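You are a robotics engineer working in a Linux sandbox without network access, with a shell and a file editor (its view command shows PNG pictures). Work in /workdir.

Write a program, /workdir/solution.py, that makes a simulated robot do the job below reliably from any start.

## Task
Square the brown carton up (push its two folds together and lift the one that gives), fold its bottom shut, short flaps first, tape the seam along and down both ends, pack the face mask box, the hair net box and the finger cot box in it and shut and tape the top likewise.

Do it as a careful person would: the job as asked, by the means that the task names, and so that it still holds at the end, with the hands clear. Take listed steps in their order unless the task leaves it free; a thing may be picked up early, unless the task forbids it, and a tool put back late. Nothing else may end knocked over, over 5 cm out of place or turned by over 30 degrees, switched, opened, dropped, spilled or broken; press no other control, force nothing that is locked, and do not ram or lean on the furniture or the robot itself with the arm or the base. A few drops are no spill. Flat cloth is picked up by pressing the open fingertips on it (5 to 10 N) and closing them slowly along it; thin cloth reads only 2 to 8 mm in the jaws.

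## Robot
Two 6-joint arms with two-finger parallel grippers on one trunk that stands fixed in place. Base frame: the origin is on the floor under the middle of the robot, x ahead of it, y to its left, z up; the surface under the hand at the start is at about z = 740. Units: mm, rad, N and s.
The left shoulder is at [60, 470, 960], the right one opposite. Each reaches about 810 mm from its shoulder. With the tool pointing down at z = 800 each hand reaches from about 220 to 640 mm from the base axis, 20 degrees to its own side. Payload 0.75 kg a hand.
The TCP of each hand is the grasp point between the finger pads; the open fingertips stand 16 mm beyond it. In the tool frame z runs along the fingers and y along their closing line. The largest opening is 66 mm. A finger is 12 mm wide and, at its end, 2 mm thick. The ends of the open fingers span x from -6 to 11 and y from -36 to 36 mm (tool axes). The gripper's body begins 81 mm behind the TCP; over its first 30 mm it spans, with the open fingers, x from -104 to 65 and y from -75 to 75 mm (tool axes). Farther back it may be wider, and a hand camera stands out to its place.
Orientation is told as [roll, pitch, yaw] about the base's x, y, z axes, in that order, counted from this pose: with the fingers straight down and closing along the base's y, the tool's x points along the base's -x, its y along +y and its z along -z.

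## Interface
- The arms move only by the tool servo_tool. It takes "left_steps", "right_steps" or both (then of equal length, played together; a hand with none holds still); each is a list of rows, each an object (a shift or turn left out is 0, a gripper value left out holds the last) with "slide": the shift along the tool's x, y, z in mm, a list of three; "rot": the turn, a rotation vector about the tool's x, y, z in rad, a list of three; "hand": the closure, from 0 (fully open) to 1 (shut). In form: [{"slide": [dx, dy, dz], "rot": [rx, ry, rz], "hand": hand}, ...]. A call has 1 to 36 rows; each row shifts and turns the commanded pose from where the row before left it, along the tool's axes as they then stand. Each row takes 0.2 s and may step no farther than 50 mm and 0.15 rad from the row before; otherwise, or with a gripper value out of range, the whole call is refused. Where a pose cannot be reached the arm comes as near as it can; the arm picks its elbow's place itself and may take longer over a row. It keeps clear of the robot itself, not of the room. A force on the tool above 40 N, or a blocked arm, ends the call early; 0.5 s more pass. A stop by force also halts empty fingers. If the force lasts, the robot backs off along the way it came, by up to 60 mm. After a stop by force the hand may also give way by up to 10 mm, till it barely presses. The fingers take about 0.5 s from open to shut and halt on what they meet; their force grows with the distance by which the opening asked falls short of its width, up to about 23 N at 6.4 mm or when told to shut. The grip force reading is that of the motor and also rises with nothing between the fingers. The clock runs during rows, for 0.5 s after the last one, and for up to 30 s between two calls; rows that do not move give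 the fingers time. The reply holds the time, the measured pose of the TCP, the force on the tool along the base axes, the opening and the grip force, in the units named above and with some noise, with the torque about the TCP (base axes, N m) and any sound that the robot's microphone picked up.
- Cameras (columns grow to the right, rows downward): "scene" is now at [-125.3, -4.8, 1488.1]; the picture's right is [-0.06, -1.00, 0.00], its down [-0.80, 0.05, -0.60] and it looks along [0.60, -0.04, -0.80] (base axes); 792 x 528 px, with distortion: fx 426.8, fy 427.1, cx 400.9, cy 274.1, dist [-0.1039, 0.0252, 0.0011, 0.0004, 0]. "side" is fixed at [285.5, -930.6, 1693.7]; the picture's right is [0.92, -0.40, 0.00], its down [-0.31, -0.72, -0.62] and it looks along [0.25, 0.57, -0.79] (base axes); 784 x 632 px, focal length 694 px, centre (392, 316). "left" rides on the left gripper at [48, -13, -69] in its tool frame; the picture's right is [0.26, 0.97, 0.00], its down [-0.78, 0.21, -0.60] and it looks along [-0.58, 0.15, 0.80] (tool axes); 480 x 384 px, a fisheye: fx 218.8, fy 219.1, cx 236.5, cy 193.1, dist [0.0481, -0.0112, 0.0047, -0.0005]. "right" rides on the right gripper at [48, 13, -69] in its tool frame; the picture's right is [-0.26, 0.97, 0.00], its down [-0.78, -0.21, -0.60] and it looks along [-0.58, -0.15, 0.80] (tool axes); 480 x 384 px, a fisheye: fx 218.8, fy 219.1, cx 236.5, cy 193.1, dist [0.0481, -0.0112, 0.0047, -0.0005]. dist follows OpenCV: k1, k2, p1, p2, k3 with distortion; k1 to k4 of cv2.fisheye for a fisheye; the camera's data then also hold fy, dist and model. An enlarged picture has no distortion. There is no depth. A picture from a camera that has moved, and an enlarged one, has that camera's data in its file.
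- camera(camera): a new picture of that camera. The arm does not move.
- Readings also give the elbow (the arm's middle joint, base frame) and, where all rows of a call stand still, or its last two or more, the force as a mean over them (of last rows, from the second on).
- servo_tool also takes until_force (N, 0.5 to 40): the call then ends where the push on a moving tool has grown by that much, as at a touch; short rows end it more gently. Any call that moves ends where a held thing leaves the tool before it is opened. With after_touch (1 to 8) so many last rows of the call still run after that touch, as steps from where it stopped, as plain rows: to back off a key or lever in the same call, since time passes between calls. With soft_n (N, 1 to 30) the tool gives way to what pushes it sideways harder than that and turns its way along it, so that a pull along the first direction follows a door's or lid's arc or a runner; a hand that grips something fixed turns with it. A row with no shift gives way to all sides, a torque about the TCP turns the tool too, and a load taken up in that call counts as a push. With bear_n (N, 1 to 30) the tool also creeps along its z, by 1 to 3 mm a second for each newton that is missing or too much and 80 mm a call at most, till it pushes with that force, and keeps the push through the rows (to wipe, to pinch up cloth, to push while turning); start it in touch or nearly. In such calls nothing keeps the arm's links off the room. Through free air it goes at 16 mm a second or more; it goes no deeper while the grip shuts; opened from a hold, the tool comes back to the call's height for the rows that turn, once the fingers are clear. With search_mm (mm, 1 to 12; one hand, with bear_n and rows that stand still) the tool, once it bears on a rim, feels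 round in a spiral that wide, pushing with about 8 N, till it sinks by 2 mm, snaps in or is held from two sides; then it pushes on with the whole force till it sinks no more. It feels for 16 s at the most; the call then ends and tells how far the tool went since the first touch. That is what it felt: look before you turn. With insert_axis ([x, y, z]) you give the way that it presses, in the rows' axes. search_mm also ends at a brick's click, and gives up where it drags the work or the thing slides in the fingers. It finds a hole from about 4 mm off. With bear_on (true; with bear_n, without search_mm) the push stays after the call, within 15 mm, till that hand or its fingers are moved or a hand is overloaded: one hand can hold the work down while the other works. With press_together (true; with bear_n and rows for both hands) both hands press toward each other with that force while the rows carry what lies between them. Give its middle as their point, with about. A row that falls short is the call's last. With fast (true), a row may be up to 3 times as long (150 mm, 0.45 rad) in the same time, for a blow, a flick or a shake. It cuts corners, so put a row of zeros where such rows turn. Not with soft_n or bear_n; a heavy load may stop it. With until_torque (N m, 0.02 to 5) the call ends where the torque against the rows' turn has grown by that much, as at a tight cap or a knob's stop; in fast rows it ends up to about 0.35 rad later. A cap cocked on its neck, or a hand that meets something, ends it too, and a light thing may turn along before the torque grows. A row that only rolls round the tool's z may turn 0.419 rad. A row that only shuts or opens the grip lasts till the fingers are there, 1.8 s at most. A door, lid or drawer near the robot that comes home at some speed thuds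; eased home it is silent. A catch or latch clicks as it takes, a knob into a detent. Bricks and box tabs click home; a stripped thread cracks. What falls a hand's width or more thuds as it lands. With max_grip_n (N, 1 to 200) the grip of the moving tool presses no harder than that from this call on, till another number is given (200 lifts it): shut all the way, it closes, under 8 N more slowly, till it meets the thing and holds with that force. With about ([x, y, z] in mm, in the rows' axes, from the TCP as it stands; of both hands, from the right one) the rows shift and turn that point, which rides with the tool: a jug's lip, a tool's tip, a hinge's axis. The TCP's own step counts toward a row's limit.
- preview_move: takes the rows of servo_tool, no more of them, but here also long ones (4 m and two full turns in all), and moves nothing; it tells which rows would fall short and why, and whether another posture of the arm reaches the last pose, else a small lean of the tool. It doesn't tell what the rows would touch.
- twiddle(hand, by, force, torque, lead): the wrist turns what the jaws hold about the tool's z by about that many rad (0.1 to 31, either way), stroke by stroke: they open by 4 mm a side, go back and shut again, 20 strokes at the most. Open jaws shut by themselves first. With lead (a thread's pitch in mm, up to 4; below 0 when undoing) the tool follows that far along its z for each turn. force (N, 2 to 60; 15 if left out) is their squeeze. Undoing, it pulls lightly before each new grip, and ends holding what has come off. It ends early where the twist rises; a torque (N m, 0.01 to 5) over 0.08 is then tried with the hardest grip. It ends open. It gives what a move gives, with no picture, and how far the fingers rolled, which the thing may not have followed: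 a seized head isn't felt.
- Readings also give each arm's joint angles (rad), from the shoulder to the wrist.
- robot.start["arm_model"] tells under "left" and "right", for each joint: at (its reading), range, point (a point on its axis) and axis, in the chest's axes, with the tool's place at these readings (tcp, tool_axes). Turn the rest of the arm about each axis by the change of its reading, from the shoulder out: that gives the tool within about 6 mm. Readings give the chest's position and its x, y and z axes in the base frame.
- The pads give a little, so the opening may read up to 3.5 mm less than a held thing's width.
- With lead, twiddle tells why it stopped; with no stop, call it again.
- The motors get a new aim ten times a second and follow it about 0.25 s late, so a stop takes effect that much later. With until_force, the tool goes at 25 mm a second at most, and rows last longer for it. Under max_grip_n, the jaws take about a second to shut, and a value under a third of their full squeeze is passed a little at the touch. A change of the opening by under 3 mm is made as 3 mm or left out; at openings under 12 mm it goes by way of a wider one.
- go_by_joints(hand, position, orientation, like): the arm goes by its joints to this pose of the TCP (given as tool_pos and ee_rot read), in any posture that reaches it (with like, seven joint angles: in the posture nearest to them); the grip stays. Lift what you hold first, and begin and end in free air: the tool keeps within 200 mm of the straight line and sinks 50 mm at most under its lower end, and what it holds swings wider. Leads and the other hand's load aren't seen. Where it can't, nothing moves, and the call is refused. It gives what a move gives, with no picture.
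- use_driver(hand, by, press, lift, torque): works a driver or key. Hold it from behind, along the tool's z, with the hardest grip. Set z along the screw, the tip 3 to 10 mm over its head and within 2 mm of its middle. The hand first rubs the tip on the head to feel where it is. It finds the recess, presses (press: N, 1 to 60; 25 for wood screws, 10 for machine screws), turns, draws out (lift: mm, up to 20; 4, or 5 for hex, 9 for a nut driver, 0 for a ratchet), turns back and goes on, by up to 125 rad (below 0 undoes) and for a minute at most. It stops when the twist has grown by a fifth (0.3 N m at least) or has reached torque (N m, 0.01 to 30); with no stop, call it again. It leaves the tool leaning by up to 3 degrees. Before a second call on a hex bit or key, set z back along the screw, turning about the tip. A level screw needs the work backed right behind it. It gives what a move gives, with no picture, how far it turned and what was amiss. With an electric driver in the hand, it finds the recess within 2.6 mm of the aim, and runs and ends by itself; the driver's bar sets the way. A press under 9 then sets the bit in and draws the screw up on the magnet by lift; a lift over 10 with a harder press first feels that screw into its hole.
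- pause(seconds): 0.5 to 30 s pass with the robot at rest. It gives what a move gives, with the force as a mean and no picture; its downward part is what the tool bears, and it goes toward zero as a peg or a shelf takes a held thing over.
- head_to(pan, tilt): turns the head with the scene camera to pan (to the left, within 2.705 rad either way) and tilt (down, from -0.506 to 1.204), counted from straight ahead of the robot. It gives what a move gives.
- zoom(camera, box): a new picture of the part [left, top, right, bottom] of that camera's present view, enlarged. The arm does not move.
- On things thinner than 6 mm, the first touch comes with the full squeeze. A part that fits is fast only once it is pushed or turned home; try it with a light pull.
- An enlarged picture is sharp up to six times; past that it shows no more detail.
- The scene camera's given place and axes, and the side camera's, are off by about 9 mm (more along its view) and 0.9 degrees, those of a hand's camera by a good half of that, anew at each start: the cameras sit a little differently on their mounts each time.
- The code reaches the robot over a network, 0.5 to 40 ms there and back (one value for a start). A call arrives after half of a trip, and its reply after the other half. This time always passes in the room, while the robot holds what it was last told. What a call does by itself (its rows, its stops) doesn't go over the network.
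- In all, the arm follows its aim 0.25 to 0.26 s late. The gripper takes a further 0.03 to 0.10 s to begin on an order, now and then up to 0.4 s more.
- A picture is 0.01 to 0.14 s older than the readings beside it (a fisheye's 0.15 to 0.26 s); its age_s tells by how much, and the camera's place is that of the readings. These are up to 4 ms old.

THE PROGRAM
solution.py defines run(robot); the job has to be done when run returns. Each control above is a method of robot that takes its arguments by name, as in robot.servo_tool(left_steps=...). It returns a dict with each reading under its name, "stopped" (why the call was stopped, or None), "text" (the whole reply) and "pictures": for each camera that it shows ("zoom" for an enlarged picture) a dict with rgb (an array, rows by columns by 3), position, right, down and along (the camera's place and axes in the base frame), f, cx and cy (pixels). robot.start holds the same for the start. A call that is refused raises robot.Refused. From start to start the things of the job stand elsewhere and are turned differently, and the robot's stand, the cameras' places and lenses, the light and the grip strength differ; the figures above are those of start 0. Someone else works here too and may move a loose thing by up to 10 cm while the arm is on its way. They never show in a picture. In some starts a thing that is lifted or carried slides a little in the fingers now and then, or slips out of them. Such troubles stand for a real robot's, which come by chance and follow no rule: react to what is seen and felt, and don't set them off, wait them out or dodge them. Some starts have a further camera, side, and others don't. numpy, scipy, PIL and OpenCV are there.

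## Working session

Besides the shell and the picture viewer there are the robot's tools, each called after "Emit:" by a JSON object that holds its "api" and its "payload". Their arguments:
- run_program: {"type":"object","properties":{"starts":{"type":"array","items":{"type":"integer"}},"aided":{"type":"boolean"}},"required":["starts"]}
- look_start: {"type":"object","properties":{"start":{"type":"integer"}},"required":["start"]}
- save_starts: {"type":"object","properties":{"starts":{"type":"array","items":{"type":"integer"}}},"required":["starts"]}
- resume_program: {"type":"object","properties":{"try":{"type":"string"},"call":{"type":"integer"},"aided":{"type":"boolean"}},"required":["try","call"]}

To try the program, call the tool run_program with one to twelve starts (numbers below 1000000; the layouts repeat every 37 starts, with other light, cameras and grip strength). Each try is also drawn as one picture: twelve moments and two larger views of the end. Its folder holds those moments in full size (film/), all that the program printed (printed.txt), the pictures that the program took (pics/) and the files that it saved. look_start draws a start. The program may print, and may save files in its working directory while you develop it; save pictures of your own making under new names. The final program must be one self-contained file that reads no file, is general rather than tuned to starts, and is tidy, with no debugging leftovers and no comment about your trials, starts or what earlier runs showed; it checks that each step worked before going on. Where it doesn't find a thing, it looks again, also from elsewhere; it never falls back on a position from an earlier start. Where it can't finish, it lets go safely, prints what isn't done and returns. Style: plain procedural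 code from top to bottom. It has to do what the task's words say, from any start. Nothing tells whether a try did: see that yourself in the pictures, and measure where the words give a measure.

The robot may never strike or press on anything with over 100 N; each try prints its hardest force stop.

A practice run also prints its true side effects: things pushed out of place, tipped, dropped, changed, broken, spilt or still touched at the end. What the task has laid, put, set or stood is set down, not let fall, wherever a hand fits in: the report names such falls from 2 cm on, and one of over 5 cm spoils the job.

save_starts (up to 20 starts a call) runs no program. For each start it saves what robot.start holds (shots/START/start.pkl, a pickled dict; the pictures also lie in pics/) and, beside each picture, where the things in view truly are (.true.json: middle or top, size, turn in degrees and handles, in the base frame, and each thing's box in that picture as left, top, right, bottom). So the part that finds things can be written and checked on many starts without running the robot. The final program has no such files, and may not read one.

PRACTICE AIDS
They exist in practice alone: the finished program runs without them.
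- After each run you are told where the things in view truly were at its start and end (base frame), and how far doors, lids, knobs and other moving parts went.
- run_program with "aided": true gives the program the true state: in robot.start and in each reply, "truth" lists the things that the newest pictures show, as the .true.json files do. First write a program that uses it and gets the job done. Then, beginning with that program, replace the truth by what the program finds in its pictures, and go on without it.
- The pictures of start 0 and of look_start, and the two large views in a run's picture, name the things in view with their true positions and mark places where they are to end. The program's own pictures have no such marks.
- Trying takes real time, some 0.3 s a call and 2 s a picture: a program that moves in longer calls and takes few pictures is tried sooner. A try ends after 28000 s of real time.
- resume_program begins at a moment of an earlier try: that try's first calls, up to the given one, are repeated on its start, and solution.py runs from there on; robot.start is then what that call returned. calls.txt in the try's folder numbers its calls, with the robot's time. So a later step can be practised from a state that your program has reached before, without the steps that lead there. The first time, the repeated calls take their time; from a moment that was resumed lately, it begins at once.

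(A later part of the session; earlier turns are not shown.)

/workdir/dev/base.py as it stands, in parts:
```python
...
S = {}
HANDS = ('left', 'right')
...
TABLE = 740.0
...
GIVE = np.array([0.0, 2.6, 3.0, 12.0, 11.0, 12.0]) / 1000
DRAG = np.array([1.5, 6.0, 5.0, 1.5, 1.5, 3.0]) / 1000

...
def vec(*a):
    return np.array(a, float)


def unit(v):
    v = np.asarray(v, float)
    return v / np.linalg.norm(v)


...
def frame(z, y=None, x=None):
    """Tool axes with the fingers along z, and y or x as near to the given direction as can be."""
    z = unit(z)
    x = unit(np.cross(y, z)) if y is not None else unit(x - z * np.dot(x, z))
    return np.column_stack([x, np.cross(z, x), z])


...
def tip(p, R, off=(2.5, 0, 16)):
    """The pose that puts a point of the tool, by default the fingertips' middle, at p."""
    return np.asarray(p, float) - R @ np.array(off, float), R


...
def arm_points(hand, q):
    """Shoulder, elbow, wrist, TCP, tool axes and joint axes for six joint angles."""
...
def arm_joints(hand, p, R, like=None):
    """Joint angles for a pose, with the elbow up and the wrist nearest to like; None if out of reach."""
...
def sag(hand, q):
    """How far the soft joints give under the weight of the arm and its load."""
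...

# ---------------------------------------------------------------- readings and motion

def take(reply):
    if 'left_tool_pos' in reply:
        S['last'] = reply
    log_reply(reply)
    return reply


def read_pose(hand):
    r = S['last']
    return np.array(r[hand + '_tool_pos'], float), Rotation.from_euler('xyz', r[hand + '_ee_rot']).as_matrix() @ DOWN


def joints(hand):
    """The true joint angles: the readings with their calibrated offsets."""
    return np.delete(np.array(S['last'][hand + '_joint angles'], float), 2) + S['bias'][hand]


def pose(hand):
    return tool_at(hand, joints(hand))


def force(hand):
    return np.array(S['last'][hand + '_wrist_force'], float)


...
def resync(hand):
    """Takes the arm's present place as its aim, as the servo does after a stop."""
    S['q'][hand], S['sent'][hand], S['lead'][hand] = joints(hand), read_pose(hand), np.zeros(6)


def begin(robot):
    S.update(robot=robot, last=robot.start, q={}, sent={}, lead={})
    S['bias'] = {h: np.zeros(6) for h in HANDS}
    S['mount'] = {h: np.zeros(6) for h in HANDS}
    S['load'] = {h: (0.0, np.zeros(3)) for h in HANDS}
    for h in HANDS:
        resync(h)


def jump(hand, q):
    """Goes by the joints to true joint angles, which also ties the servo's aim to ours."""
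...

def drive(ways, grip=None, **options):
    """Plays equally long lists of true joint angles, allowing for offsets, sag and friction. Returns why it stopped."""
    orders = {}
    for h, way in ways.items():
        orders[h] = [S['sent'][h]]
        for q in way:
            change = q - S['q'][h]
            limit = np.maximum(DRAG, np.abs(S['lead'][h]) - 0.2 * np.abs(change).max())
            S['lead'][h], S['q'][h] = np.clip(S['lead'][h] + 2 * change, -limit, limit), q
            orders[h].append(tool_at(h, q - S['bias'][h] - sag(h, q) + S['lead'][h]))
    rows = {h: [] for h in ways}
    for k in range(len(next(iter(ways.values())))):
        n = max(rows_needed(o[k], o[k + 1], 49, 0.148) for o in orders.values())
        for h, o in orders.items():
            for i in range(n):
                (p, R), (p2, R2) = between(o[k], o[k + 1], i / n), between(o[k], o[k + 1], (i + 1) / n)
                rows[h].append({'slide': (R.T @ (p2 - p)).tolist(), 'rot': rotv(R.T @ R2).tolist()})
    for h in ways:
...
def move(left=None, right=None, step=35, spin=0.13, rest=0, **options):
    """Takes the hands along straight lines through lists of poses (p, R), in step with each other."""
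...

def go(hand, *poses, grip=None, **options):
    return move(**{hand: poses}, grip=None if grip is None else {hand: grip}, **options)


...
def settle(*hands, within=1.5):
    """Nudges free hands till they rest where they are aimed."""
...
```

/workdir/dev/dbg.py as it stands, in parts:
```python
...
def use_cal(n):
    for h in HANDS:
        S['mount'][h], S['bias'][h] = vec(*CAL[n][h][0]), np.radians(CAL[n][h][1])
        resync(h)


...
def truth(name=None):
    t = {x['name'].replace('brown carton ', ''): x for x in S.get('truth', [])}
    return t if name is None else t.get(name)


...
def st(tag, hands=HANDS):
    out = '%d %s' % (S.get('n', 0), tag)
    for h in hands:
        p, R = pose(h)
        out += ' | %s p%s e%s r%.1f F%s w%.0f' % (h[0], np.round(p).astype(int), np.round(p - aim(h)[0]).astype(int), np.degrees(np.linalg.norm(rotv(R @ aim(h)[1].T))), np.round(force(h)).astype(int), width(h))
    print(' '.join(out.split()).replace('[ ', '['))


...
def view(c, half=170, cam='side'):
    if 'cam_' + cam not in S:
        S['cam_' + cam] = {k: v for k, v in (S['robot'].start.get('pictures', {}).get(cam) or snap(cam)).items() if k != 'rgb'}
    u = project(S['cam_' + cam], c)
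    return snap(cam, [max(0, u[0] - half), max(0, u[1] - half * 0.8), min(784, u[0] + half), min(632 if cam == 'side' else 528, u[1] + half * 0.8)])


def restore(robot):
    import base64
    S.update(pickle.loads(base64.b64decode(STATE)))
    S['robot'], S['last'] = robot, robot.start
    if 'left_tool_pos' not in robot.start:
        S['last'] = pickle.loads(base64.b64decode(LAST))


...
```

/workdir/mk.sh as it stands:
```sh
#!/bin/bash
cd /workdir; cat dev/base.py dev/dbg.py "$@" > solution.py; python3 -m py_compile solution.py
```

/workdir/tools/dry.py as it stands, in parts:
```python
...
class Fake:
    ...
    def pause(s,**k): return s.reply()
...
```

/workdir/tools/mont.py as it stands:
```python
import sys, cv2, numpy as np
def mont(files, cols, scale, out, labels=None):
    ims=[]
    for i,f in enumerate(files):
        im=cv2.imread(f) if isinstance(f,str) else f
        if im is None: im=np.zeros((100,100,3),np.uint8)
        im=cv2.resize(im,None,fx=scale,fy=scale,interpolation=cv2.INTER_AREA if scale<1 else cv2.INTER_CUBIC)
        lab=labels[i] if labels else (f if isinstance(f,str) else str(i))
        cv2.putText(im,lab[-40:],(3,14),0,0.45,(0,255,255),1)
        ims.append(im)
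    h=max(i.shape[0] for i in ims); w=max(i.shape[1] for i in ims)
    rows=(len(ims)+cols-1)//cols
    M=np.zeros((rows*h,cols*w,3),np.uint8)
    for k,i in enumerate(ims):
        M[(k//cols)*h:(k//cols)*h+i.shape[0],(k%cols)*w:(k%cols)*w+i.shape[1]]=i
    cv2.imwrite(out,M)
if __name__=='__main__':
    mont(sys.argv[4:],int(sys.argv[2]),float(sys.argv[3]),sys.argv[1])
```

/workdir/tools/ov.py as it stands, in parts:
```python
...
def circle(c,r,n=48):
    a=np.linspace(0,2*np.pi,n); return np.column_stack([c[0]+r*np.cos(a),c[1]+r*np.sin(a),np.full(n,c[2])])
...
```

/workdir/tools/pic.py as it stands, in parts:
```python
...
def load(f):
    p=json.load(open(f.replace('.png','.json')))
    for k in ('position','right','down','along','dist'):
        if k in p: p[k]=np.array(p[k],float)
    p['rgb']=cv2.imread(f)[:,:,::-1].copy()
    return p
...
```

```bash
cd /workdir; python3 -c "
import json
for x in json.load(open('shots/0/pics/000_side.true.json'))['things']: print({k:v for k,v in x.items() if k!='box'})
" | cut -c1-420; cat runs/026_start11/printed.txt | tail -20; ls runs/00[3-7]*/pics
```

```text
{'name': 'face mask box', 'centre': [514.0, 204.0, 765.0], 'size': [115.0, 52.0, 42.0], 'yaw': -106.0, 'tilt': 0, 'foot_top_z': [744.0, 786.0]}
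{'name': 'brown carton inside', 'top': [358.0, -85.0, 828.0], 'size': [228.0, 158.0], 'yaw': -90.0}
{'name': 'hair net box', 'centre': [429.0, 228.0, 763.0], 'size': [105.0, 50.0, 38.0], 'yaw': -106.0, 'tilt': 0, 'foot_top_z': [744.0, 782.0]}
{'name': 'finger cot box', 'centre': [346.0, 251.0, 761.0], 'size': [90.0, 46.0, 34.0], 'yaw': -106.0, 'tilt': 0, 'foot_top_z': [744.0, 778.0]}
{'name': 'brown carton left bottom flap', 'centre': [313.0, -50.0, 749.0], 'handles': [[278.0, -77.0, 750.0]], 'moves': 'turns', 'axis': [0.0, -1.0, 0.03], 'pivot': [356.0, -50.0, 749.0], 'now': 0.0, 'shut_open': [90.0, 0.0]}
{'name': 'brown carton front bottom flap', 'centre': [309.0, -85.0, 742.0], 'handles': [[274.0, -46.0, 742.0]], 'moves': 'turns', 'axis': [0.0, 1.0, 0.0], 'pivot': [352.0, -85.0, 742.0], 'now': 0.0, 'shut_open': [90.0, 0.0]}
{'name': 'brown carton left wall', 'centre': [403.0, -50.0, 749.0], 'moves': 'turns', 'axis': [-1.0, 0.0, 0.0], 'pivot': [403.0, -135.0, 750.0], 'now': 2.0, 'shut_open': [90.0, 0.0]}
{'name': 'order tray', 'centre': [429.0, 228.0, 745.0], 'size': [170.0, 290.0, 11.0], 'yaw': -106.0, 'tilt': 0, 'foot_top_z': [740.0, 751.0]}
{'name': 'brown carton back bottom flap', 'centre': [309.0, -255.0, 752.0], 'handles': [[274.0, -294.0, 752.0]], 'moves': 'turns', 'axis': [0.0, -1.0, 0.0], 'pivot': [352.0, -255.0, 752.0], 'now': 0.0, 'shut_open': [90.0, 0.0]}
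{'name': 'brown carton back wall', 'centre': [403.0, -255.0, 752.0], 'moves': 'turns', 'axis': [-1.0, 0.0, 0.0], 'pivot': [403.0, -375.0, 750.0], 'now': 178.0, 'shut_open': [90.0, 0.0]}
{'name': 'brown carton right bottom flap', 'centre': [313.0, -290.0, 745.0], 'handles': [[278.0, -263.0, 744.0]], 'moves': 'turns', 'axis': [0.0, 1.0, -0.03], 'pivot': [356.0, -290.0, 745.0], 'now': -0.0, 'shut_open': [90.0, 0.0]}
{'name': 'brown carton left top flap', 'centre': [493.0, -50.0, 749.0], 'handles': [[528.0, -50.0, 749.0]], 'moves': 'turns', 'axis': [0.0, 1.0, -0.03], 'pivot': [450.0, -50.0, 749.0], 'now': 0.0, 'shut_open': [90.0, 0.0]}
{'name': 'brown carton front top flap', 'centre': [497.0, -85.0, 742.0], 'handles': [[532.0, -85.0, 742.0]], 'moves': 'turns', 'axis': [0.0, -1.0, 0.0], 'pivot': [454.0, -85.0, 742.0], 'now': 0.0, 'shut_open': [90.0, 0.0]}
{'name': 'brown carton right wall', 'centre': [403.0, -290.0, 745.0], 'moves': 'turns', 'axis': [-1.0, 0.0, 0.0], 'pivot': [403.0, -205.0, 743.0], 'now': 2.0, 'shut_open': [90.0, 0.0]}
{'name': 'brown carton back top flap', 'centre': [497.0, -255.0, 752.0], 'handles': [[532.0, -255.0, 752.0]], 'moves': 'turns', 'axis': [0.0, 1.0, 0.0], 'pivot': [454.0, -255.0, 752.0], 'now': 0.0, 'shut_open': [90.0, 0.0]}
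{'name': 'brown carton right top flap', 'centre': [493.0, -290.0, 745.0], 'handles': [[528.0, -290.0, 745.0]], 'moves': 'turns', 'axis': [0.0, -1.0, 0.03], 'pivot': [450.0, -290.0, 745.0], 'now': -0.0, 'shut_open': [90.0, 0.0]}
7 above | l p[357 15 777] e[1 0 -1] r0.5 F[-2 3 2] w0 | r p[351 -444 779] e[-2 -2 -2] r0.4 F[3 0 -2] w40
8 down | l p[359 11 769] e[4 -4 16] r1.5 F[-9 10 21] w0 | r p[354 -444 760] e[1 -1 1] r0.3 F[0 0 3] w40
9 push l[355, -86, 749] b[354, -291, 752] a=2.0 | l p[358 -20 767] e[3 -7 14] r1.5 F[-2 1 8] w0 | r p[351 -417 759] e[-2 -2 0] r0.4 F[-4 -1 2] w40
10 a8 l[356, -86, 749] b[354, -291, 752] a=2.0 | l p[358 -19 766] e[2 -6 12] r1.4 F[-2 1 7] w0 | r p[351 -415 769] e[-2 -2 -2] r0.5 F[0 -1 -3] w40
11 a15 l[356, -86, 749] b[354, -291, 752] a=2.0 | l p[357 -20 765] e[1 -7 11] r1.3 F[-1 1 8] w0 | r p[352 -410 789] e[-1 -2 -3] r0.6 F[0 0 -4] w40
12 a30 l[356, -86, 749] b[354, -291, 752] a=2.0 | l p[357 -20 765] e[2 -7 11] r1.3 F[-1 0 6] w0 | r p[352 -398 831] e[-1 -2 -2] r0.6 F[0 -1 -4] w40
13 a45 l[356, -86, 749] b[354, -291, 752] a=2.0 | l p[357 -15 767] e[1 -10 14] r1.6 F[3 -7 6] w0 | r p[352 -378 865] e[-1 -2 -3] r0.8 F[0 -1 -3] w40
14 a60 l[356, -86, 749] b[354, -291, 752] a=2.0 | l p[356 -15 767] e[1 -10 13] r1.5 F[2 -8 5] w0 | r p[352 -349 892] e[-1 -2 -3] r0.4 F[0 -1 -4] w40
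15 a75 l[356, -86, 749] b[354, -291, 752] a=2.0 | l p[356 -14 766] e[0 -9 12] r1.4 F[2 -6 5] w0 | r p[351 -310 910] e[-2 -2 -2] r0.3 F[-4 -4 -1] w40
16 a88 l[356, -86, 749] b[354, -291, 752] a=2.0 | l p[356 -14 767] e[0 -9 13] r1.4 F[2 -6 5] w0 | r p[352 -272 916] e[-1 -2 -2] r0.3 F[-4 -3 -1] w40
runs/003_start0/pics:
000_left.json
000_left.png
000_right.json
000_right.png
000_scene.json
000_scene.png
000_side.json
000_side.png
001_zoom.json
001_zoom.png
002_zoom.json
002_zoom.png
003_zoom.json
003_zoom.png
004_zoom.json
004_zoom.png

runs/004_start0/pics:
000_left.json
000_left.png
000_right.json
000_right.png
000_scene.json
000_scene.png
000_side.json
000_side.png

runs/005_start9/pics:
000_left.json
000_left.png
000_right.json
000_right.png
000_scene.json
000_scene.png
000_side.json
000_side.png
002_right.json
002_right.png
003_zoom.json
003_zoom.png
005_right.json
005_right.png
006_zoom.json
006_zoom.png
010_right.json
010_right.png
011_zoom.json
011_zoom.png

runs/006_start1/pics:
000_left.json
000_left.png
000_right.json
000_right.png
000_scene.json
000_scene.png
000_side.json
000_side.png
002_scene.json
002_scene.png
006_zoom.json
006_zoom.png
008_zoom.json
008_zoom.png
010_zoom.json
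010_zoom.png
013_zoom.json
013_zoom.png

runs/007_start0/pics:
000_left.json
000_left.png
000_right.json
000_right.png
000_scene.json
000_scene.png
000_side.json
000_side.png
009_zoom.json
009_zoom.png
016_zoom.json
016_zoom.png
021_zoom.json
021_zoom.png
025_zoom.json
025_zoom.png
029_zoom.json
029_zoom.png
031_zoom.json
031_zoom.png
```

```bash
cd /workdir; python3 tools/sh.py 003 2 700 zoom; cat tools/sh.py
```

```text
4
import glob,cv2,sys
exec(open('/workdir/tools/mont.py').read().split("if __name__")[0])
run,cols,w=sys.argv[1],int(sys.argv[2]),int(sys.argv[3])
fs=[f for f in sorted(glob.glob(f'/workdir/runs/{run}*/pics/*.png')) if not f.split('/')[-1].startswith('000') and (len(sys.argv)<5 or any(k in f.split('/')[-1] for k in sys.argv[4:]))]
ims=[cv2.imread(x) for x in fs]
mont([cv2.resize(i,(w,int(w*i.shape[0]/i.shape[1])),interpolation=cv2.INTER_AREA) for i in ims],cols,1,'/workdir/view/m.png',[f.split('/')[-1] for f in fs]); print(len(fs))
```

View /workdir/view/m.png

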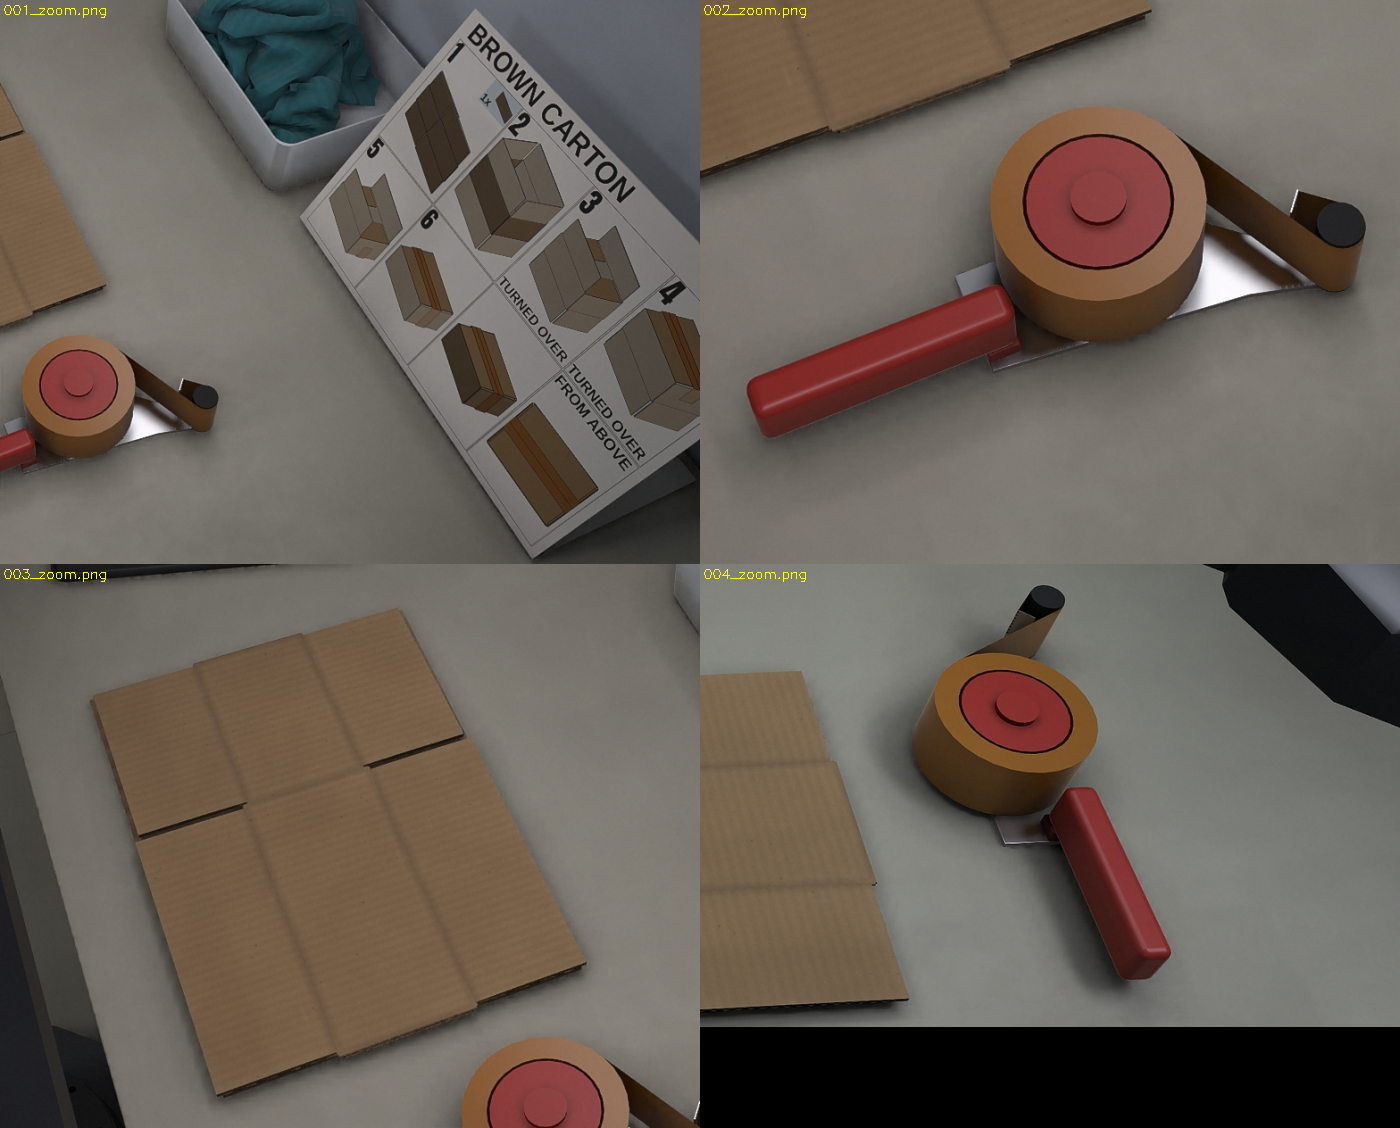

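```bash
cd /workdir; cat > tools/lay.py <<'E'
import json,glob,numpy as np,math
def layout(n):
    T={}
    for f in glob.glob(f'/workdir/shots/{n}/pics/*.true.json'):
        for t in json.load(open(f))['things']: T[t['name'].replace('brown carton ','')]=t
    return T
if __name__=='__main__':
    for n in range(37):
        T=layout(n)
        ins=T.get('inside'); lw=T.get('left wall')
        s='%2d'%n
        if lw:
            o=np.array(lw['pivot'][:2]); a=-np.array(lw['axis'][:2]); b=np.array([-a[1],a[0]])
            c=o-b*35
            s+=' c(%d,%d) up %d'%(*c,math.degrees(math.atan2(a[1],a[0])))
        for k,nm in (('order tray','tray'),('red tape gun','gun'),('face mask box','fm'),('finger cot box','fc')):
            if k in T: s+=' %s(%d,%d)%d'%(nm,*T[k]['centre'][:2],T[k]['yaw'])
        for k in T:
            if 'tub' in k or 'leaf' in k or 'basket' in k: s+=' %s(%d,%d)'%(k[-4:],*T[k]['centre'][:2])
        print(s)
E
python3 tools/lay.py; python3 - <<'E'
import sys; sys.path.insert(0,'/workdir/tools')
from lay import layout
names=set()
for n in range(37): names|=set(layout(n))
print(names)
E
```

```text
 0 c(403,-170) up 0 tray(429,228)-106 fm(514,204)-106 fc(346,251)-106
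 1 c(445,-295) up 48 tray(411,92)-126 gun(376,-584)-19 fm(482,40)-126 fc(342,143)-126
 2 c(448,-132) up 4 tray(526,223)-104 fm(611,201)-104 fc(443,243)-104
 3 c(267,-209) up 4 tray(384,213)109 gun(320,-487)25 fm(300,184)109 fc(465,241)109
 4 c(537,-287) up 1 gun(506,-617)26 fm(609,122)-93 fc(435,132)-93
 5 c(485,-332) up -18 tray(480,58)93 fm(392,54)93 fc(566,62)93
 6 c(383,-255) up 11 tray(431,139)66 gun(423,-578)-11 fm(350,175)66 fc(509,104)66
 7 c(353,-270) up 0 tray(447,94)-101 fm(533,77)-101 fc(363,110)-101
 8 c(409,-192) up -5 tray(484,133)-93 gun(437,-490)0 fm(572,128)-93 fc(398,138)-93
 9 c(353,-220) up 0 tray(340,183)87 gun(373,-550)0 fm(252,187)87 fc(426,179)87
10 c(488,-332) up 50 gun(448,-650)9 fm(378,15)95 fc(551,29)95
11 c(353,-220) up 0 tray(440,151)-90 fm(528,151)-90 fc(354,151)-90
12 c(530,-280) up -12 tray(544,95)110 fm(462,65)110 fc(625,125)110
13 c(484,-249) up 21 tray(387,162)-100 fm(474,146)-100 fc(303,178)-100
14 c(444,-213) up 0 tray(460,156)106 fm(375,132)106 fc(542,180)106
15 c(473,-201) up 11 tray(478,209)-91 fm(566,208)-91 fc(392,211)-91
16 c(426,-270) up 28 tray(387,93)-106 gun(427,-616)10 fm(472,68)-106 fc(305,117)-106
17 c(411,-346) up 15 tray(458,43)-177 gun(418,-667)20 fm(463,-45)-177 fc(453,129)-177
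18 c(425,-205) up 12 tray(465,177)84 gun(450,-474)6 fm(378,185)84 fc(551,168)84
19 c(475,-279) up -9 tray(566,99)-57 fm(640,147)-57 fc(494,53)-57
20 c(353,-220) up 0 tray(471,169)96 gun(373,-550)0 fm(383,160)96 fc(557,178)96
21 c(442,-142) up -7 tray(564,178)86 fm(477,184)86 fc(650,173)86
22 c(353,-220) up 0 tray(406,176)-107 fm(490,151)-107 fc(324,201)-107
23 c(484,-270) up 5 tray(496,90)89 gun(454,-550)8 fm(408,92)89 fc(582,89)89
24 c(446,-243) up 2 tray(536,151)107 gun(398,-526)22 fm(452,124)107 fc(618,176)107
25 c(411,-71) up 99 tray(354,261)99 fm(268,247)99 fc(439,276)99
26 c(435,-217) up 17 tray(513,108)94 gun(395,-500)-11 fm(426,102)94 fc(599,115)94
27 c(432,-238) up 34 tray(402,151)66 fm(321,186)66 fc(480,116)66
28 c(447,-206) up 12 fm(440,201)90 fc(614,200)90
29 c(328,-139) up -11 tray(333,229)91 fm(245,227)91 fc(419,230)91
30 c(360,-148) up 2 fm(477,194)120 fc(628,281)120
31 c(362,-297) up -26 tray(435,84)-76 fm(520,105)-76 fc(351,64)-76
32 c(320,-265) up -10 tray(445,96)-98 gun(350,-552)-6 fm(532,84)-98 fc(360,108)-98
33 c(503,-270) up 0 tray(503,75)-90 gun(523,-600)0 fm(591,75)-90 fc(417,75)-90
34 c(373,-258) up -1 fm(592,65)-86 fc(419,54)-86
35 c(356,-150) up 17 tray(288,247)1 fm(287,335)1 fc(289,161)1
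36 c(353,-270) up 0 tray(484,126)75 gun(373,-600)0 fm(399,149)75 fc(567,104)75  tub(822,-280)
{'right top flap', 'brown carton', 'right wall', 'teal t-shirt', 'face mask box', 'hair net box', 'left bottom flap', 'right bottom flap', 'back bottom flap', 'order tray', 'front top flap', 'finger cot box', 'back top flap', 'front bottom flap', 'red tape gun', 'back wall', 'laundry tub', 'left top flap', 'inside', 'left wall'}
```

```bash
cd /workdir
cat > dev/e9.py <<'E'

def wall():
    t = truth()
    return ' '.join('%s%s' % (n[:1], [int(v) for v in t[n]['centre']]) for n in ('left wall', 'back wall') if n in t) + ' a=%s' % (t['left wall']['now'] if 'left wall' in t else None)


def test(robot):
    begin(robot); use_cal(11)
    L, e = vec(353, -15, TABLE), -Y
    RL, RR = frame(e * 0.5 - Z, x=-X), frame(-Z, x=e)
    at = lambda s, z: L + e * s + Z * z
    jump('left', arm_joints('left', *tip(at(-20, 120), RL)))
    jump('right', arm_joints('right', *tip(at(430, 120), RR)))
    move([tip(at(-15, 25), RL)], [tip(at(425, 25), RR)], grip={'left': 0, 'right': 40})
    settle(*HANDS); st('above')
    move([tip(at(-15, 0), RL)], [tip(at(425, 3), RR)], step=8, rest=1); st('down')
    move([tip(at(12, 0), RL)], [tip(at(402, 3), RR)], step=5, rest=1); st('push ' + wall())
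    arc = lambda a, d: tip(at(240 + d + 170 * math.cos(math.radians(a)), -4 + 170 * math.sin(math.radians(a))), RR)
    for a, d in ((8, -8), (15, -8), (30, -2)):
        move([tip(at(12, 0), RL)], [arc(a, d)], step=5); st('a%d %s' % (a, wall()))
    view(at(150, 90), 150)
    if truth('left wall')['now'] < 10:
        return
    for a, d in ((45, 6), (60, 10), (75, 12), (90, 12)):
        move([tip(at(0, 1), RL)], [arc(a, d)], step=8); st('a%d %s' % (a, wall()))
    view(at(150, 90), 150)
    RT = frame(e - Z, x=-Z)
    go('left', tip(at(-20, 30), RL), tip(at(-40, 220), RL), tip(at(50, 220), RT), grip=66); st('off ' + wall())
    go('left', tip(at(50, 177 + 1), RT), step=10, rest=1); st('on ' + wall())
    go('right', arc(90, 60)); st('away ' + wall())
    top = lambda a: tip(at(50 + 170 * math.cos(math.radians(a)), 8 + 170 * math.sin(math.radians(a))), RT)
    for a in (105, 115, 125):
        go('left', top(a - 5), top(a), step=10, rest=1); st('b%d %s' % (a, wall()))
    view(at(150, 90), 150)
    go('left', *[top(a) for a in (115, 105, 97, 90)], step=15, rest=1); st('back ' + wall())
    go('left', tip(at(50, 220), RT), step=10, rest=3); st('free ' + wall())
    take(robot.pause(seconds=5)); st('wait ' + wall())
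    view(at(150, 90), 150)
E
./mk.sh dev/e9.py; python3 tools/dry.py 11
```

```text
dry ok 10 calls 12 s
```

Emit:
{"api": "run_program", "payload": {"starts": [11], "aided": true}}

```text
start 11: the program ran to its end; ended at 18 s after 13 calls; force stops 0; side effects: carton is still touched; picture: runs/027_start11/film.png
truly, at the start (base frame, mm): brown carton middle [353.0, -135.0, 742.0], turned -90.0 degrees; face mask box middle [528.0, 151.0, 765.0], turned -90.0 degrees; brown carton inside top [308.0, -135.0, 828.0], turned -90.0 degrees; hair net box middle [440.0, 151.0, 763.0], turned -90.0 degrees; finger cot box middle [354.0, 151.0, 761.0], turned -90.0 degrees; order tray middle [440.0, 151.0, 745.0], turned -90.0 degrees; brown carton back wall middle [353.0, -305.0, 752.0], turned to 178.0 degrees (shut 90.0, open 0.0); brown carton left wall middle [353.0, -100.0, 749.0], turned to 2.0 degrees (shut 90.0, open 0.0); brown carton back top flap middle [447.0, -305.0, 752.0], turned to 0.0 degrees (shut 90.0, open 0.0); brown carton back bottom flap middle [259.0, -305.0, 752.0], turned to 0.0 degrees (shut 90.0, open 0.0); brown carton right wall middle [353.0, -340.0, 745.0], turned to 2.0 degrees (shut 90.0, open 0.0); brown carton front top flap middle [447.0, -135.0, 742.0], turned to 0.0 degrees (shut 90.0, open 0.0); brown carton front bottom flap middle [259.0, -135.0, 742.0], turned to 0.0 degrees (shut 90.0, open 0.0); brown carton left top flap middle [443.0, -100.0, 749.0], turned to 0.0 degrees (shut 90.0, open 0.0); brown carton left bottom flap middle [263.0, -100.0, 749.0], turned to 0.0 degrees (shut 90.0, open 0.0); brown carton right top flap middle [443.0, -340.0, 745.0], turned to -0.0 degrees (shut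 90.0, open 0.0)
truly, at the end (base frame, mm): brown carton middle [356.0, -147.0, 742.0], turned -91.0 degrees; face mask box middle [528.0, 151.0, 765.0], turned -90.0 degrees; brown carton inside top [311.0, -146.0, 828.0], turned -91.0 degrees; hair net box middle [440.0, 151.0, 763.0], turned -90.0 degrees; finger cot box middle [354.0, 151.0, 761.0], turned -90.0 degrees; brown carton left wall middle [356.0, -112.0, 749.0], turned to 2.0 degrees (shut 90.0, open 0.0); brown carton right wall middle [354.0, -352.0, 745.0], turned to 2.0 degrees (shut 90.0, open 0.0); brown carton back wall middle [354.0, -317.0, 752.0], turned to 178.0 degrees (shut 90.0, open 0.0); brown carton left bottom flap middle [266.0, -111.0, 749.0], turned to 0.1 degrees (shut 90.0, open 0.0); brown carton left top flap middle [446.0, -113.0, 749.0], turned to 0.1 degrees (shut 90.0, open 0.0); brown carton right bottom flap middle [264.0, -351.0, 745.0], turned to -0.0 degrees (shut 90.0, open 0.0); brown carton right top flap middle [444.0, -353.0, 745.0], turned to -0.1 degrees (shut 90.0, open 0.0); brown carton back bottom flap middle [260.0, -316.0, 751.0], turned to 0.4 degrees (shut 90.0, open 0.0); brown carton back top flap middle [448.0, -318.0, 751.0], turned to 0.4 degrees (shut 90.0, open 0.0); brown carton front bottom flap middle [262.0, -146.0, 742.0], turned to 0.0 degrees (shut 90.0, open 0.0); brown carton front top flap middle [450.0, -148.0, 742.0], turned to 0.0 degrees (shut 90.0, open 0.0)
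truly, parts that move: brown carton back wall turns from 90 (shut) to 0 (open) degrees: 178 at the start, 178 to 178 on the way, 178 at the end; brown carton left wall turns from 90 (shut) to 0 (open) degrees: 2 at the start, 2 to 2 on the way, 2 at the end; brown carton back top flap turns from 90 (shut) to 0 (open) degrees: 0 at the start, 0 to 0.4 on the way, 0.4 at the end; brown carton back bottom flap turns from 90 (shut) to 0 (open) degrees: 0 at the start, 0 to 0.4 on the way, 0.4 at the end; brown carton right wall turns from 90 (shut) to 0 (open) degrees: 2 at the start, 2 to 2 on the way, 2 at the end; brown carton front top flap turns from 90 (shut) to 0 (open) degrees: 0 at the start, 0 to 0 on the way, 0 at the end; brown carton front bottom flap turns from 90 (shut) to 0 (open) degrees: 0 at the start, 0 to 0 on the way, 0 at the end; brown carton left top flap turns from 90 (shut) to 0 (open) degrees: 0 at the start, 0 to 0.1 on the way, 0.1 at the end
7 above | l p[355 8 777] e[0 0 -3] r0.2 F[3 -3 0] w0 | r p[351 -439 780] e[-2 -1 -1] r0.5 F[1 0 -3] w40
8 down | l p[354 7 756] e[-1 0 2] r0.4 F[-3 4 2] w0 | r p[354 -438 760] e[1 -1 1] r0.5 F[1 0 3] w40
9 push l[360, -99, 749] b[355, -304, 752] a=2.0 | l p[365 -7 756] e[10 12 1] r1.3 F[-5 16 10] w0 | r p[351 -429 758] e[-2 -15 -1] r1.3 F[-4 -13 3] w40
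10 a8 l[361, -99, 752] b[355, -304, 762] a=2.0 | l p[367 -7 755] e[12 13 1] r1.3 F[-4 14 8] w0 | r p[350 -429 773] e[-3 -16 -3] r1.8 F[-1 -12 -3] w40
11 a15 l[361, -98, 756] b[356, -302, 776] a=2.0 | l p[367 -7 755] e[12 13 1] r1.3 F[-4 16 10] w0 | r p[351 -427 792] e[-2 -18 -4] r1.9 F[-1 -13 -3] w40
12 a30 l[356, -112, 749] b[354, -317, 752] a=2.0 | l p[356 -19 756] e[0 1 2] r0.3 F[-4 5 3] w0 | r p[351 -399 834] e[-2 -1 -3] r0.5 F[-1 0 -4] w40
```

```bash
cd /workdir; cat > tools/stiff.py <<'E'
import pickle,glob,numpy as np
N={}; exec(open('/workdir/dev/base.py').read(),N); globals().update(N)
np.set_printoptions(precision=4,suppress=True,linewidth=200)
D={h:[] for h in HANDS}
for run in ['026','027','024','025']:
    for r,_,s in pickle.load(open(glob.glob('/workdir/runs/'+run+'*')[0]+'/log.pkl','rb')):
        if 'left_tool_pos' not in r or r.get('stopped'): continue
        s=pickle.loads(s); N['S'].update(s)
        for h in HANDS:
            if s['load'][h][0]: continue
            q=np.delete(np.array(r[h+'_joint angles']),2)
            qc=arm_joints(h,*s['sent'][h],q)
            if qc is None or np.abs(qc-q).max()>.2: continue
            sh,el,wr,p,R,ax=arm_points(h,q)
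            F=np.array(r[h+'_wrist_force']); T=np.array(r[h+'_ft_torque'])
            tau=np.array([a@(np.cross(p-o,F)/1000+T) for a,o in zip(ax,[sh,sh,el,wr,wr,wr])])
            D[h].append(np.r_[q-qc-sag(h,q),tau])
for h in HANDS:
    d=np.array(D[h]); print(h,len(d))
    for j in range(6):
        A=np.c_[d[:,6+j],np.ones(len(d))]; c=np.linalg.lstsq(A,d[:,j],rcond=None)[0]
        print(j,c*1000,'res',(A@c-d[:,j]).std()*1000,'range',d[:,6+j].min(),d[:,6+j].max())
E
python3 tools/stiff.py
```

```text
left 48
0 [9.9096 0.7885] res 5.442583828127668 range -2.7773252339969097 1.1854845385273778
1 [ 3.8591 -5.0666] res 6.075703354007687 range -7.0904965168391865 0.25028005840782563
2 [ 5.6251 -0.3937] res 2.948055350860996 range -3.9487442357318585 2.9855290849881033
3 [ 3.1769 -8.5425] res 6.824814368163832 range -0.8354862604581751 0.3541078531183314
4 [ 5.4137 -0.6072] res 4.438310033154398 range -0.8123645506451661 2.1416441911517774
5 [40.098   9.8066] res 8.744550181752404 range -0.14554770619954785 0.43071095058286984
right 28
0 [13.3012  0.6158] res 3.2461647885856943 range -3.570592594780838 0.24368520418566939
1 [11.1933 -1.7793] res 6.870476925523245 range -0.8924737087505519 1.3392986471389585
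2 [ 5.9169 -0.2372] res 5.002589673124687 range -1.296880692396054 2.414233919626533
3 [12.0207 -2.8928] res 2.901556929839044 range -1.6328635338082653 0.13802613216923681
4 [ 0.8844 -0.9204] res 3.7203860265569766 range -0.7809321443855305 1.320699285814767
5 [48.3336  2.0876] res 4.883897590977474 range -0.19858225402605417 0.05967171605815131
```

```bash
cd /workdir; cat tools/pic.py | head -30; cat > tools/top.py <<'E'
import sys,pickle,cv2,numpy as np
N={}; exec(open('/workdir/dev/base.py').read(),N)
exec(open('/workdir/tools/mont.py').read().split("if __name__")[0])
def top(pic,z=740,k=2.5):
    ys,xs=np.meshgrid(np.arange(450,-850,-k),np.arange(900,50,-k))
    uv=N['project'](pic,np.stack([xs,ys,xs*0+z],-1)).astype(np.float32)
    im=cv2.remap(pic['rgb'][...,::-1].copy(),uv[...,0],uv[...,1],cv2.INTER_LINEAR)
    px=lambda x,y:(int((450-y)/k),int((900-x)/k))
    for r in (600,700): cv2.circle(im,px(60,470),int(r/k),(0,255,0),1)
    cv2.circle(im,px(60,-470),int(600/k),(0,0,255),1)
    for x in range(100,900,100):
        for y in range(-800,500,100): cv2.circle(im,px(x,y),2 if (y==0 or x==400) else 1,(255,0,0),-1)
    return im
if __name__=='__main__':
    ns=[int(a) for a in sys.argv[1:]]
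    mont([top(pickle.load(open(f'/workdir/shots/{n}/start.pkl','rb'))['pictures']['scene']) for n in ns],3,1,'/workdir/view/m.png',[str(n) for n in ns])
E
python3 tools/top.py 1 3 4 5 10 12 17 25 31
```

```text
import json, cv2, numpy as np, sys
sys.path.insert(0,'/workdir')
exec(open('/workdir/dev/base.py').read())
def load(f):
    p=json.load(open(f.replace('.png','.json')))
    for k in ('position','right','down','along','dist'):
        if k in p: p[k]=np.array(p[k],float)
    p['rgb']=cv2.imread(f)[:,:,::-1].copy()
    return p
def rect(p,o,u,v,su,sv,res=0.4,grid=20):
    a=np.arange(su[0],su[1],res); b=np.arange(sv[1],sv[0],-res)
    P=np.asarray(o,float)+a[None,:,None]*np.asarray(u,float)+b[:,None,None]*np.asarray(v,float)
    m=project(p,P).astype(np.float32)
    im=cv2.remap(p['rgb'][:,:,::-1].copy(),m[...,0],m[...,1],cv2.INTER_CUBIC)
    if grid:
        ov=im.copy()
        for g in range(int(np.ceil(su[0]/grid))*grid,int(su[1]),grid):
            x=int((g-su[0])/res); cv2.line(ov,(x,0),(x,im.shape[0]),(0,255,0),1); cv2.putText(im,str(g),(x+2,12),0,0.35,(0,255,255),1); cv2.putText(ov,str(g),(x+2,12),0,0.35,(0,255,255),1)
        for g in range(int(np.ceil(sv[0]/grid))*grid,int(sv[1]),grid):
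            y=int((sv[1]-g)/res); cv2.line(ov,(0,y),(im.shape[1],y),(0,255,0),1); cv2.putText(im,str(g),(2,y-2),0,0.35,(0,255,255),1); cv2.putText(ov,str(g),(2,y-2),0,0.35,(0,255,255),1)
        im=cv2.addWeighted(im,0.7,ov,0.3,0)
    return im
```

View /workdir/view/m.png

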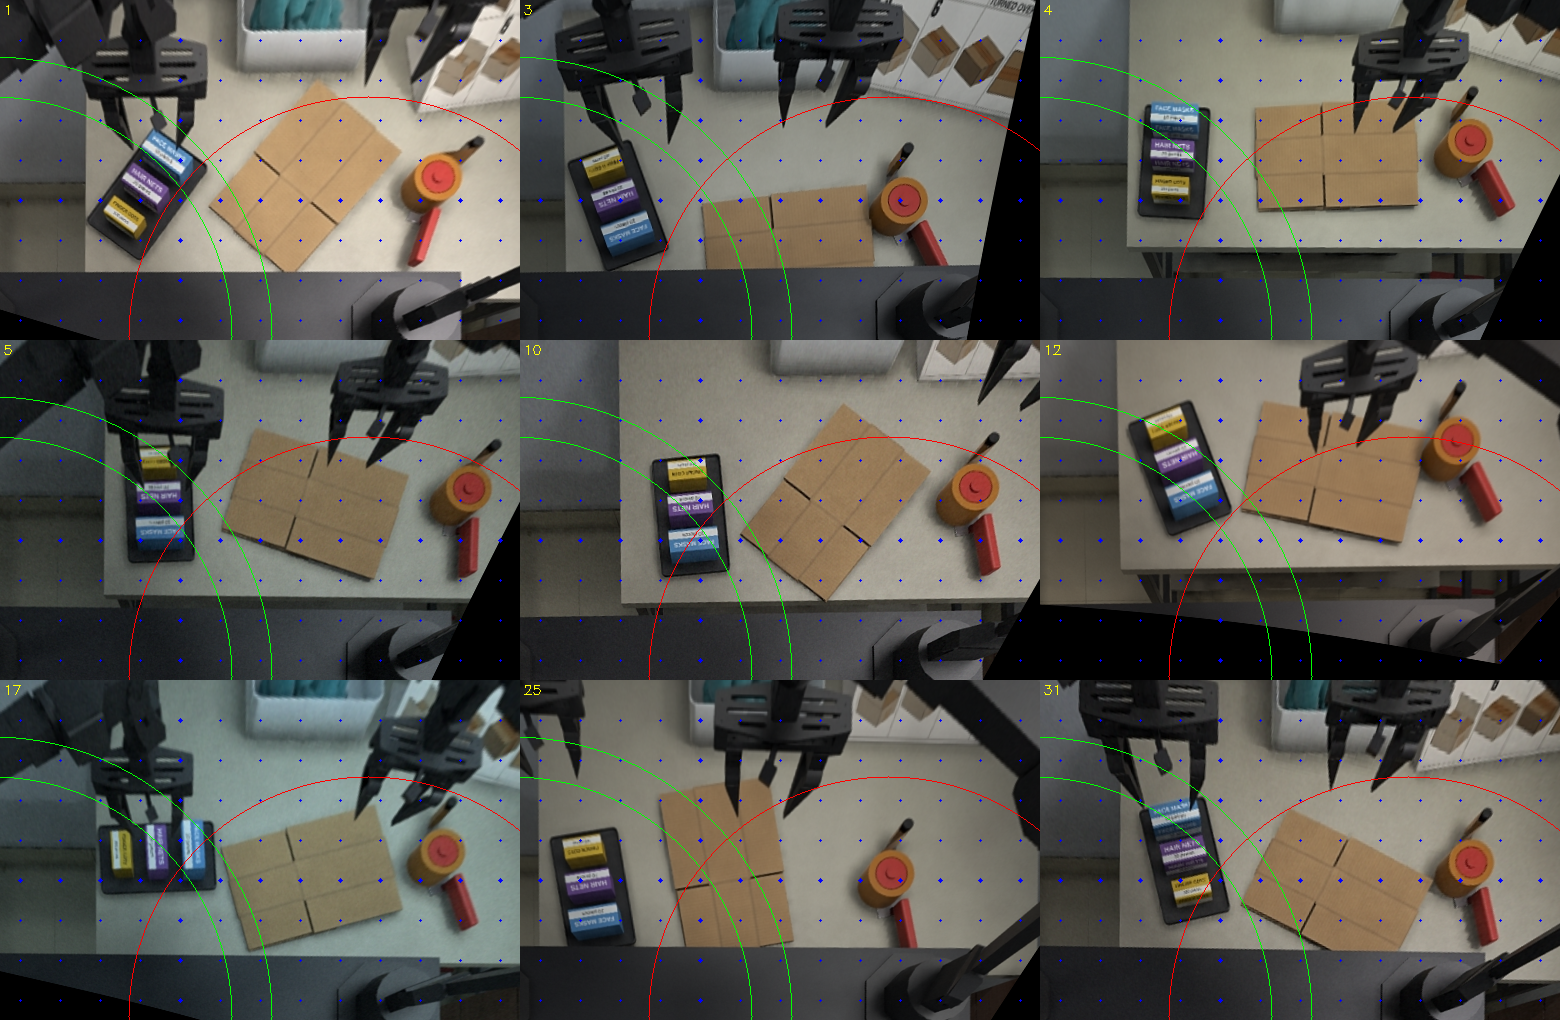

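```bash
cd /workdir; python3 - <<'E'
s=open('dev/base.py').read()
s=s.replace("DRAG = np","SOFT = np.array([11.5, 3.5, 5.0, 12.0, 10.0, 20.0]) / 1000\nDRAG = np")
s=s.replace('''

# ---------------------------------------------------------------- readings and motion
''','''

def strain(hand, q, push):
    """How far beyond its place the arm must be aimed for the fingertips to push with a force."""
    shoulder, elbow, wrist, p, R, axes = arm_points(hand, q)
    arms = p + R[:, 2] * 16 - np.array([shoulder, shoulder, elbow, wrist, wrist, wrist])
    return SOFT * (np.cross(arms, push) * axes).sum(1) / 1000


# ---------------------------------------------------------------- readings and motion
''')
s=s.replace("S['q'][hand], S['sent'][hand], S['lead'][hand] = joints(hand), read_pose(hand), np.zeros(6)","S['q'][hand], S['sent'][hand], S['lead'][hand], S['push'][hand] = joints(hand), read_pose(hand), np.zeros(6), np.zeros(3)")
s=s.replace("sent={}, lead={})","sent={}, lead={}, push={})")
s=s.replace("def drive(ways, grip=None, **options):","def drive(ways, grip=None, push=None, **options):")
s=s.replace('''        for q in way:
            change''','''        pushes = np.linspace(S['push'][h], (push or {}).get(h, S['push'][h]), len(way) + 1)[1:]
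        for q, S['push'][h] in zip(way, pushes):
            change''')
s=s.replace("sag(h, q) + S['lead'][h]))","sag(h, q) + strain(h, q, S['push'][h]) + S['lead'][h]))")
s=s.replace('''def go(hand, *poses, grip=None, **options):
    return move(**{hand: poses}, grip=None if grip is None else {hand: grip}, **options)''','''def go(hand, *poses, grip=None, push=None, **options):
    return move(**{hand: poses}, grip=None if grip is None else {hand: grip}, push=None if push is None else {hand: push}, **options)''')
open('dev/base.py','w').write(s)
s=open('dev/dbg.py').read()
s=s.replace("    S['robot'], S['last'] = robot, robot.start\n","    S['robot'], S['last'] = robot, robot.start\n    S.setdefault('push', {h: np.zeros(3) for h in HANDS})\n")
open('dev/dbg.py','w').write(s)
E
cat > dev/e10.py <<'E'

def pad(p, R, d):
    return tip(p, R, (2.5, -33 * np.sign(R[:, 1] @ d), 16))


def tipz(h, d):
    p, R = pose(h)
    return round((p + R @ vec(2.5, -33 * np.sign(R[:, 1] @ d), 16))[2], 1)


def test(robot):
    begin(robot); use_cal(11)
    first = True
    for zl, zr in ((3, 10), (3, 7), (3, 12.5), (0, 10), (5.5, 10)):
        t = truth('left wall')
        a = -unit(vec(*t['axis'][:2], 0)); e = np.cross(a, Z)
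        L = vec(*t['pivot'][:2], TABLE) - e * 170
        RL, RR = frame(e * 0.47 - Z, x=-a), frame(-e * 0.18 - Z, x=-a)
        l = lambda s, z: pad(L + e * s + Z * z, RL, e)
        r = lambda s, z: pad(L + e * (410 + s) + Z * z, RR, -e)
        if first:
            jump('left', arm_joints('left', *l(-20, 120))); jump('right', arm_joints('right', *r(20, 120)))
            move([l(-10, 25)], [r(10, 30)], grip={'left': 66, 'right': 66})
        first = False
        move([l(-8, zl + 4)], [r(8, zr + 4)], step=8)
        move([l(-6, zl)], [r(6, zr)], step=3, rest=1); settle(*HANDS, within=1.0)
        move([l(0, zl)], [r(0, zr)], step=3, rest=1)
        print('V', zl, zr, 'tips', tipz('left', e), tipz('right', -e))
        for F, lift in ((12, 0), (12, 12), (24, 12)):
            move([l(0, zl)], [r(0, zr + lift)], step=4, rest=2, push={'left': e * F, 'right': -e * F})
            st('F%d a=%s %s z %s %s' % (F, truth('left wall')['now'], truth('back wall')['centre'][2], tipz('left', e), tipz('right', -e)))
            if truth('left wall')['now'] > 3:
                break
        move([l(0, zl)], [r(0, zr + 4)], rest=2, push={'left': e * 3, 'right': -e * 3})
        move([l(-8, zl + 2)], [r(8, zr + 2)], rest=1, push={'left': e * 0, 'right': -e * 0})
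        print('  after', truth('left wall')['now'])
E
./mk.sh dev/e10.py; python3 tools/dry.py 11
```

```text
    with contextlib.redirect_stdout(io.StringIO()): N['run'](f)
                                                    ~~~~~~~~^^^
  File "solution.py", line 372, in run
    test(robot)
    ~~~~^^^^^^^
  File "solution.py", line 391, in test
    a = -unit(vec(*t['axis'][:2], 0)); e = np.cross(a, Z)
                   ~^^^^^^^^
TypeError: 'NoneType' object is not subscriptable
```

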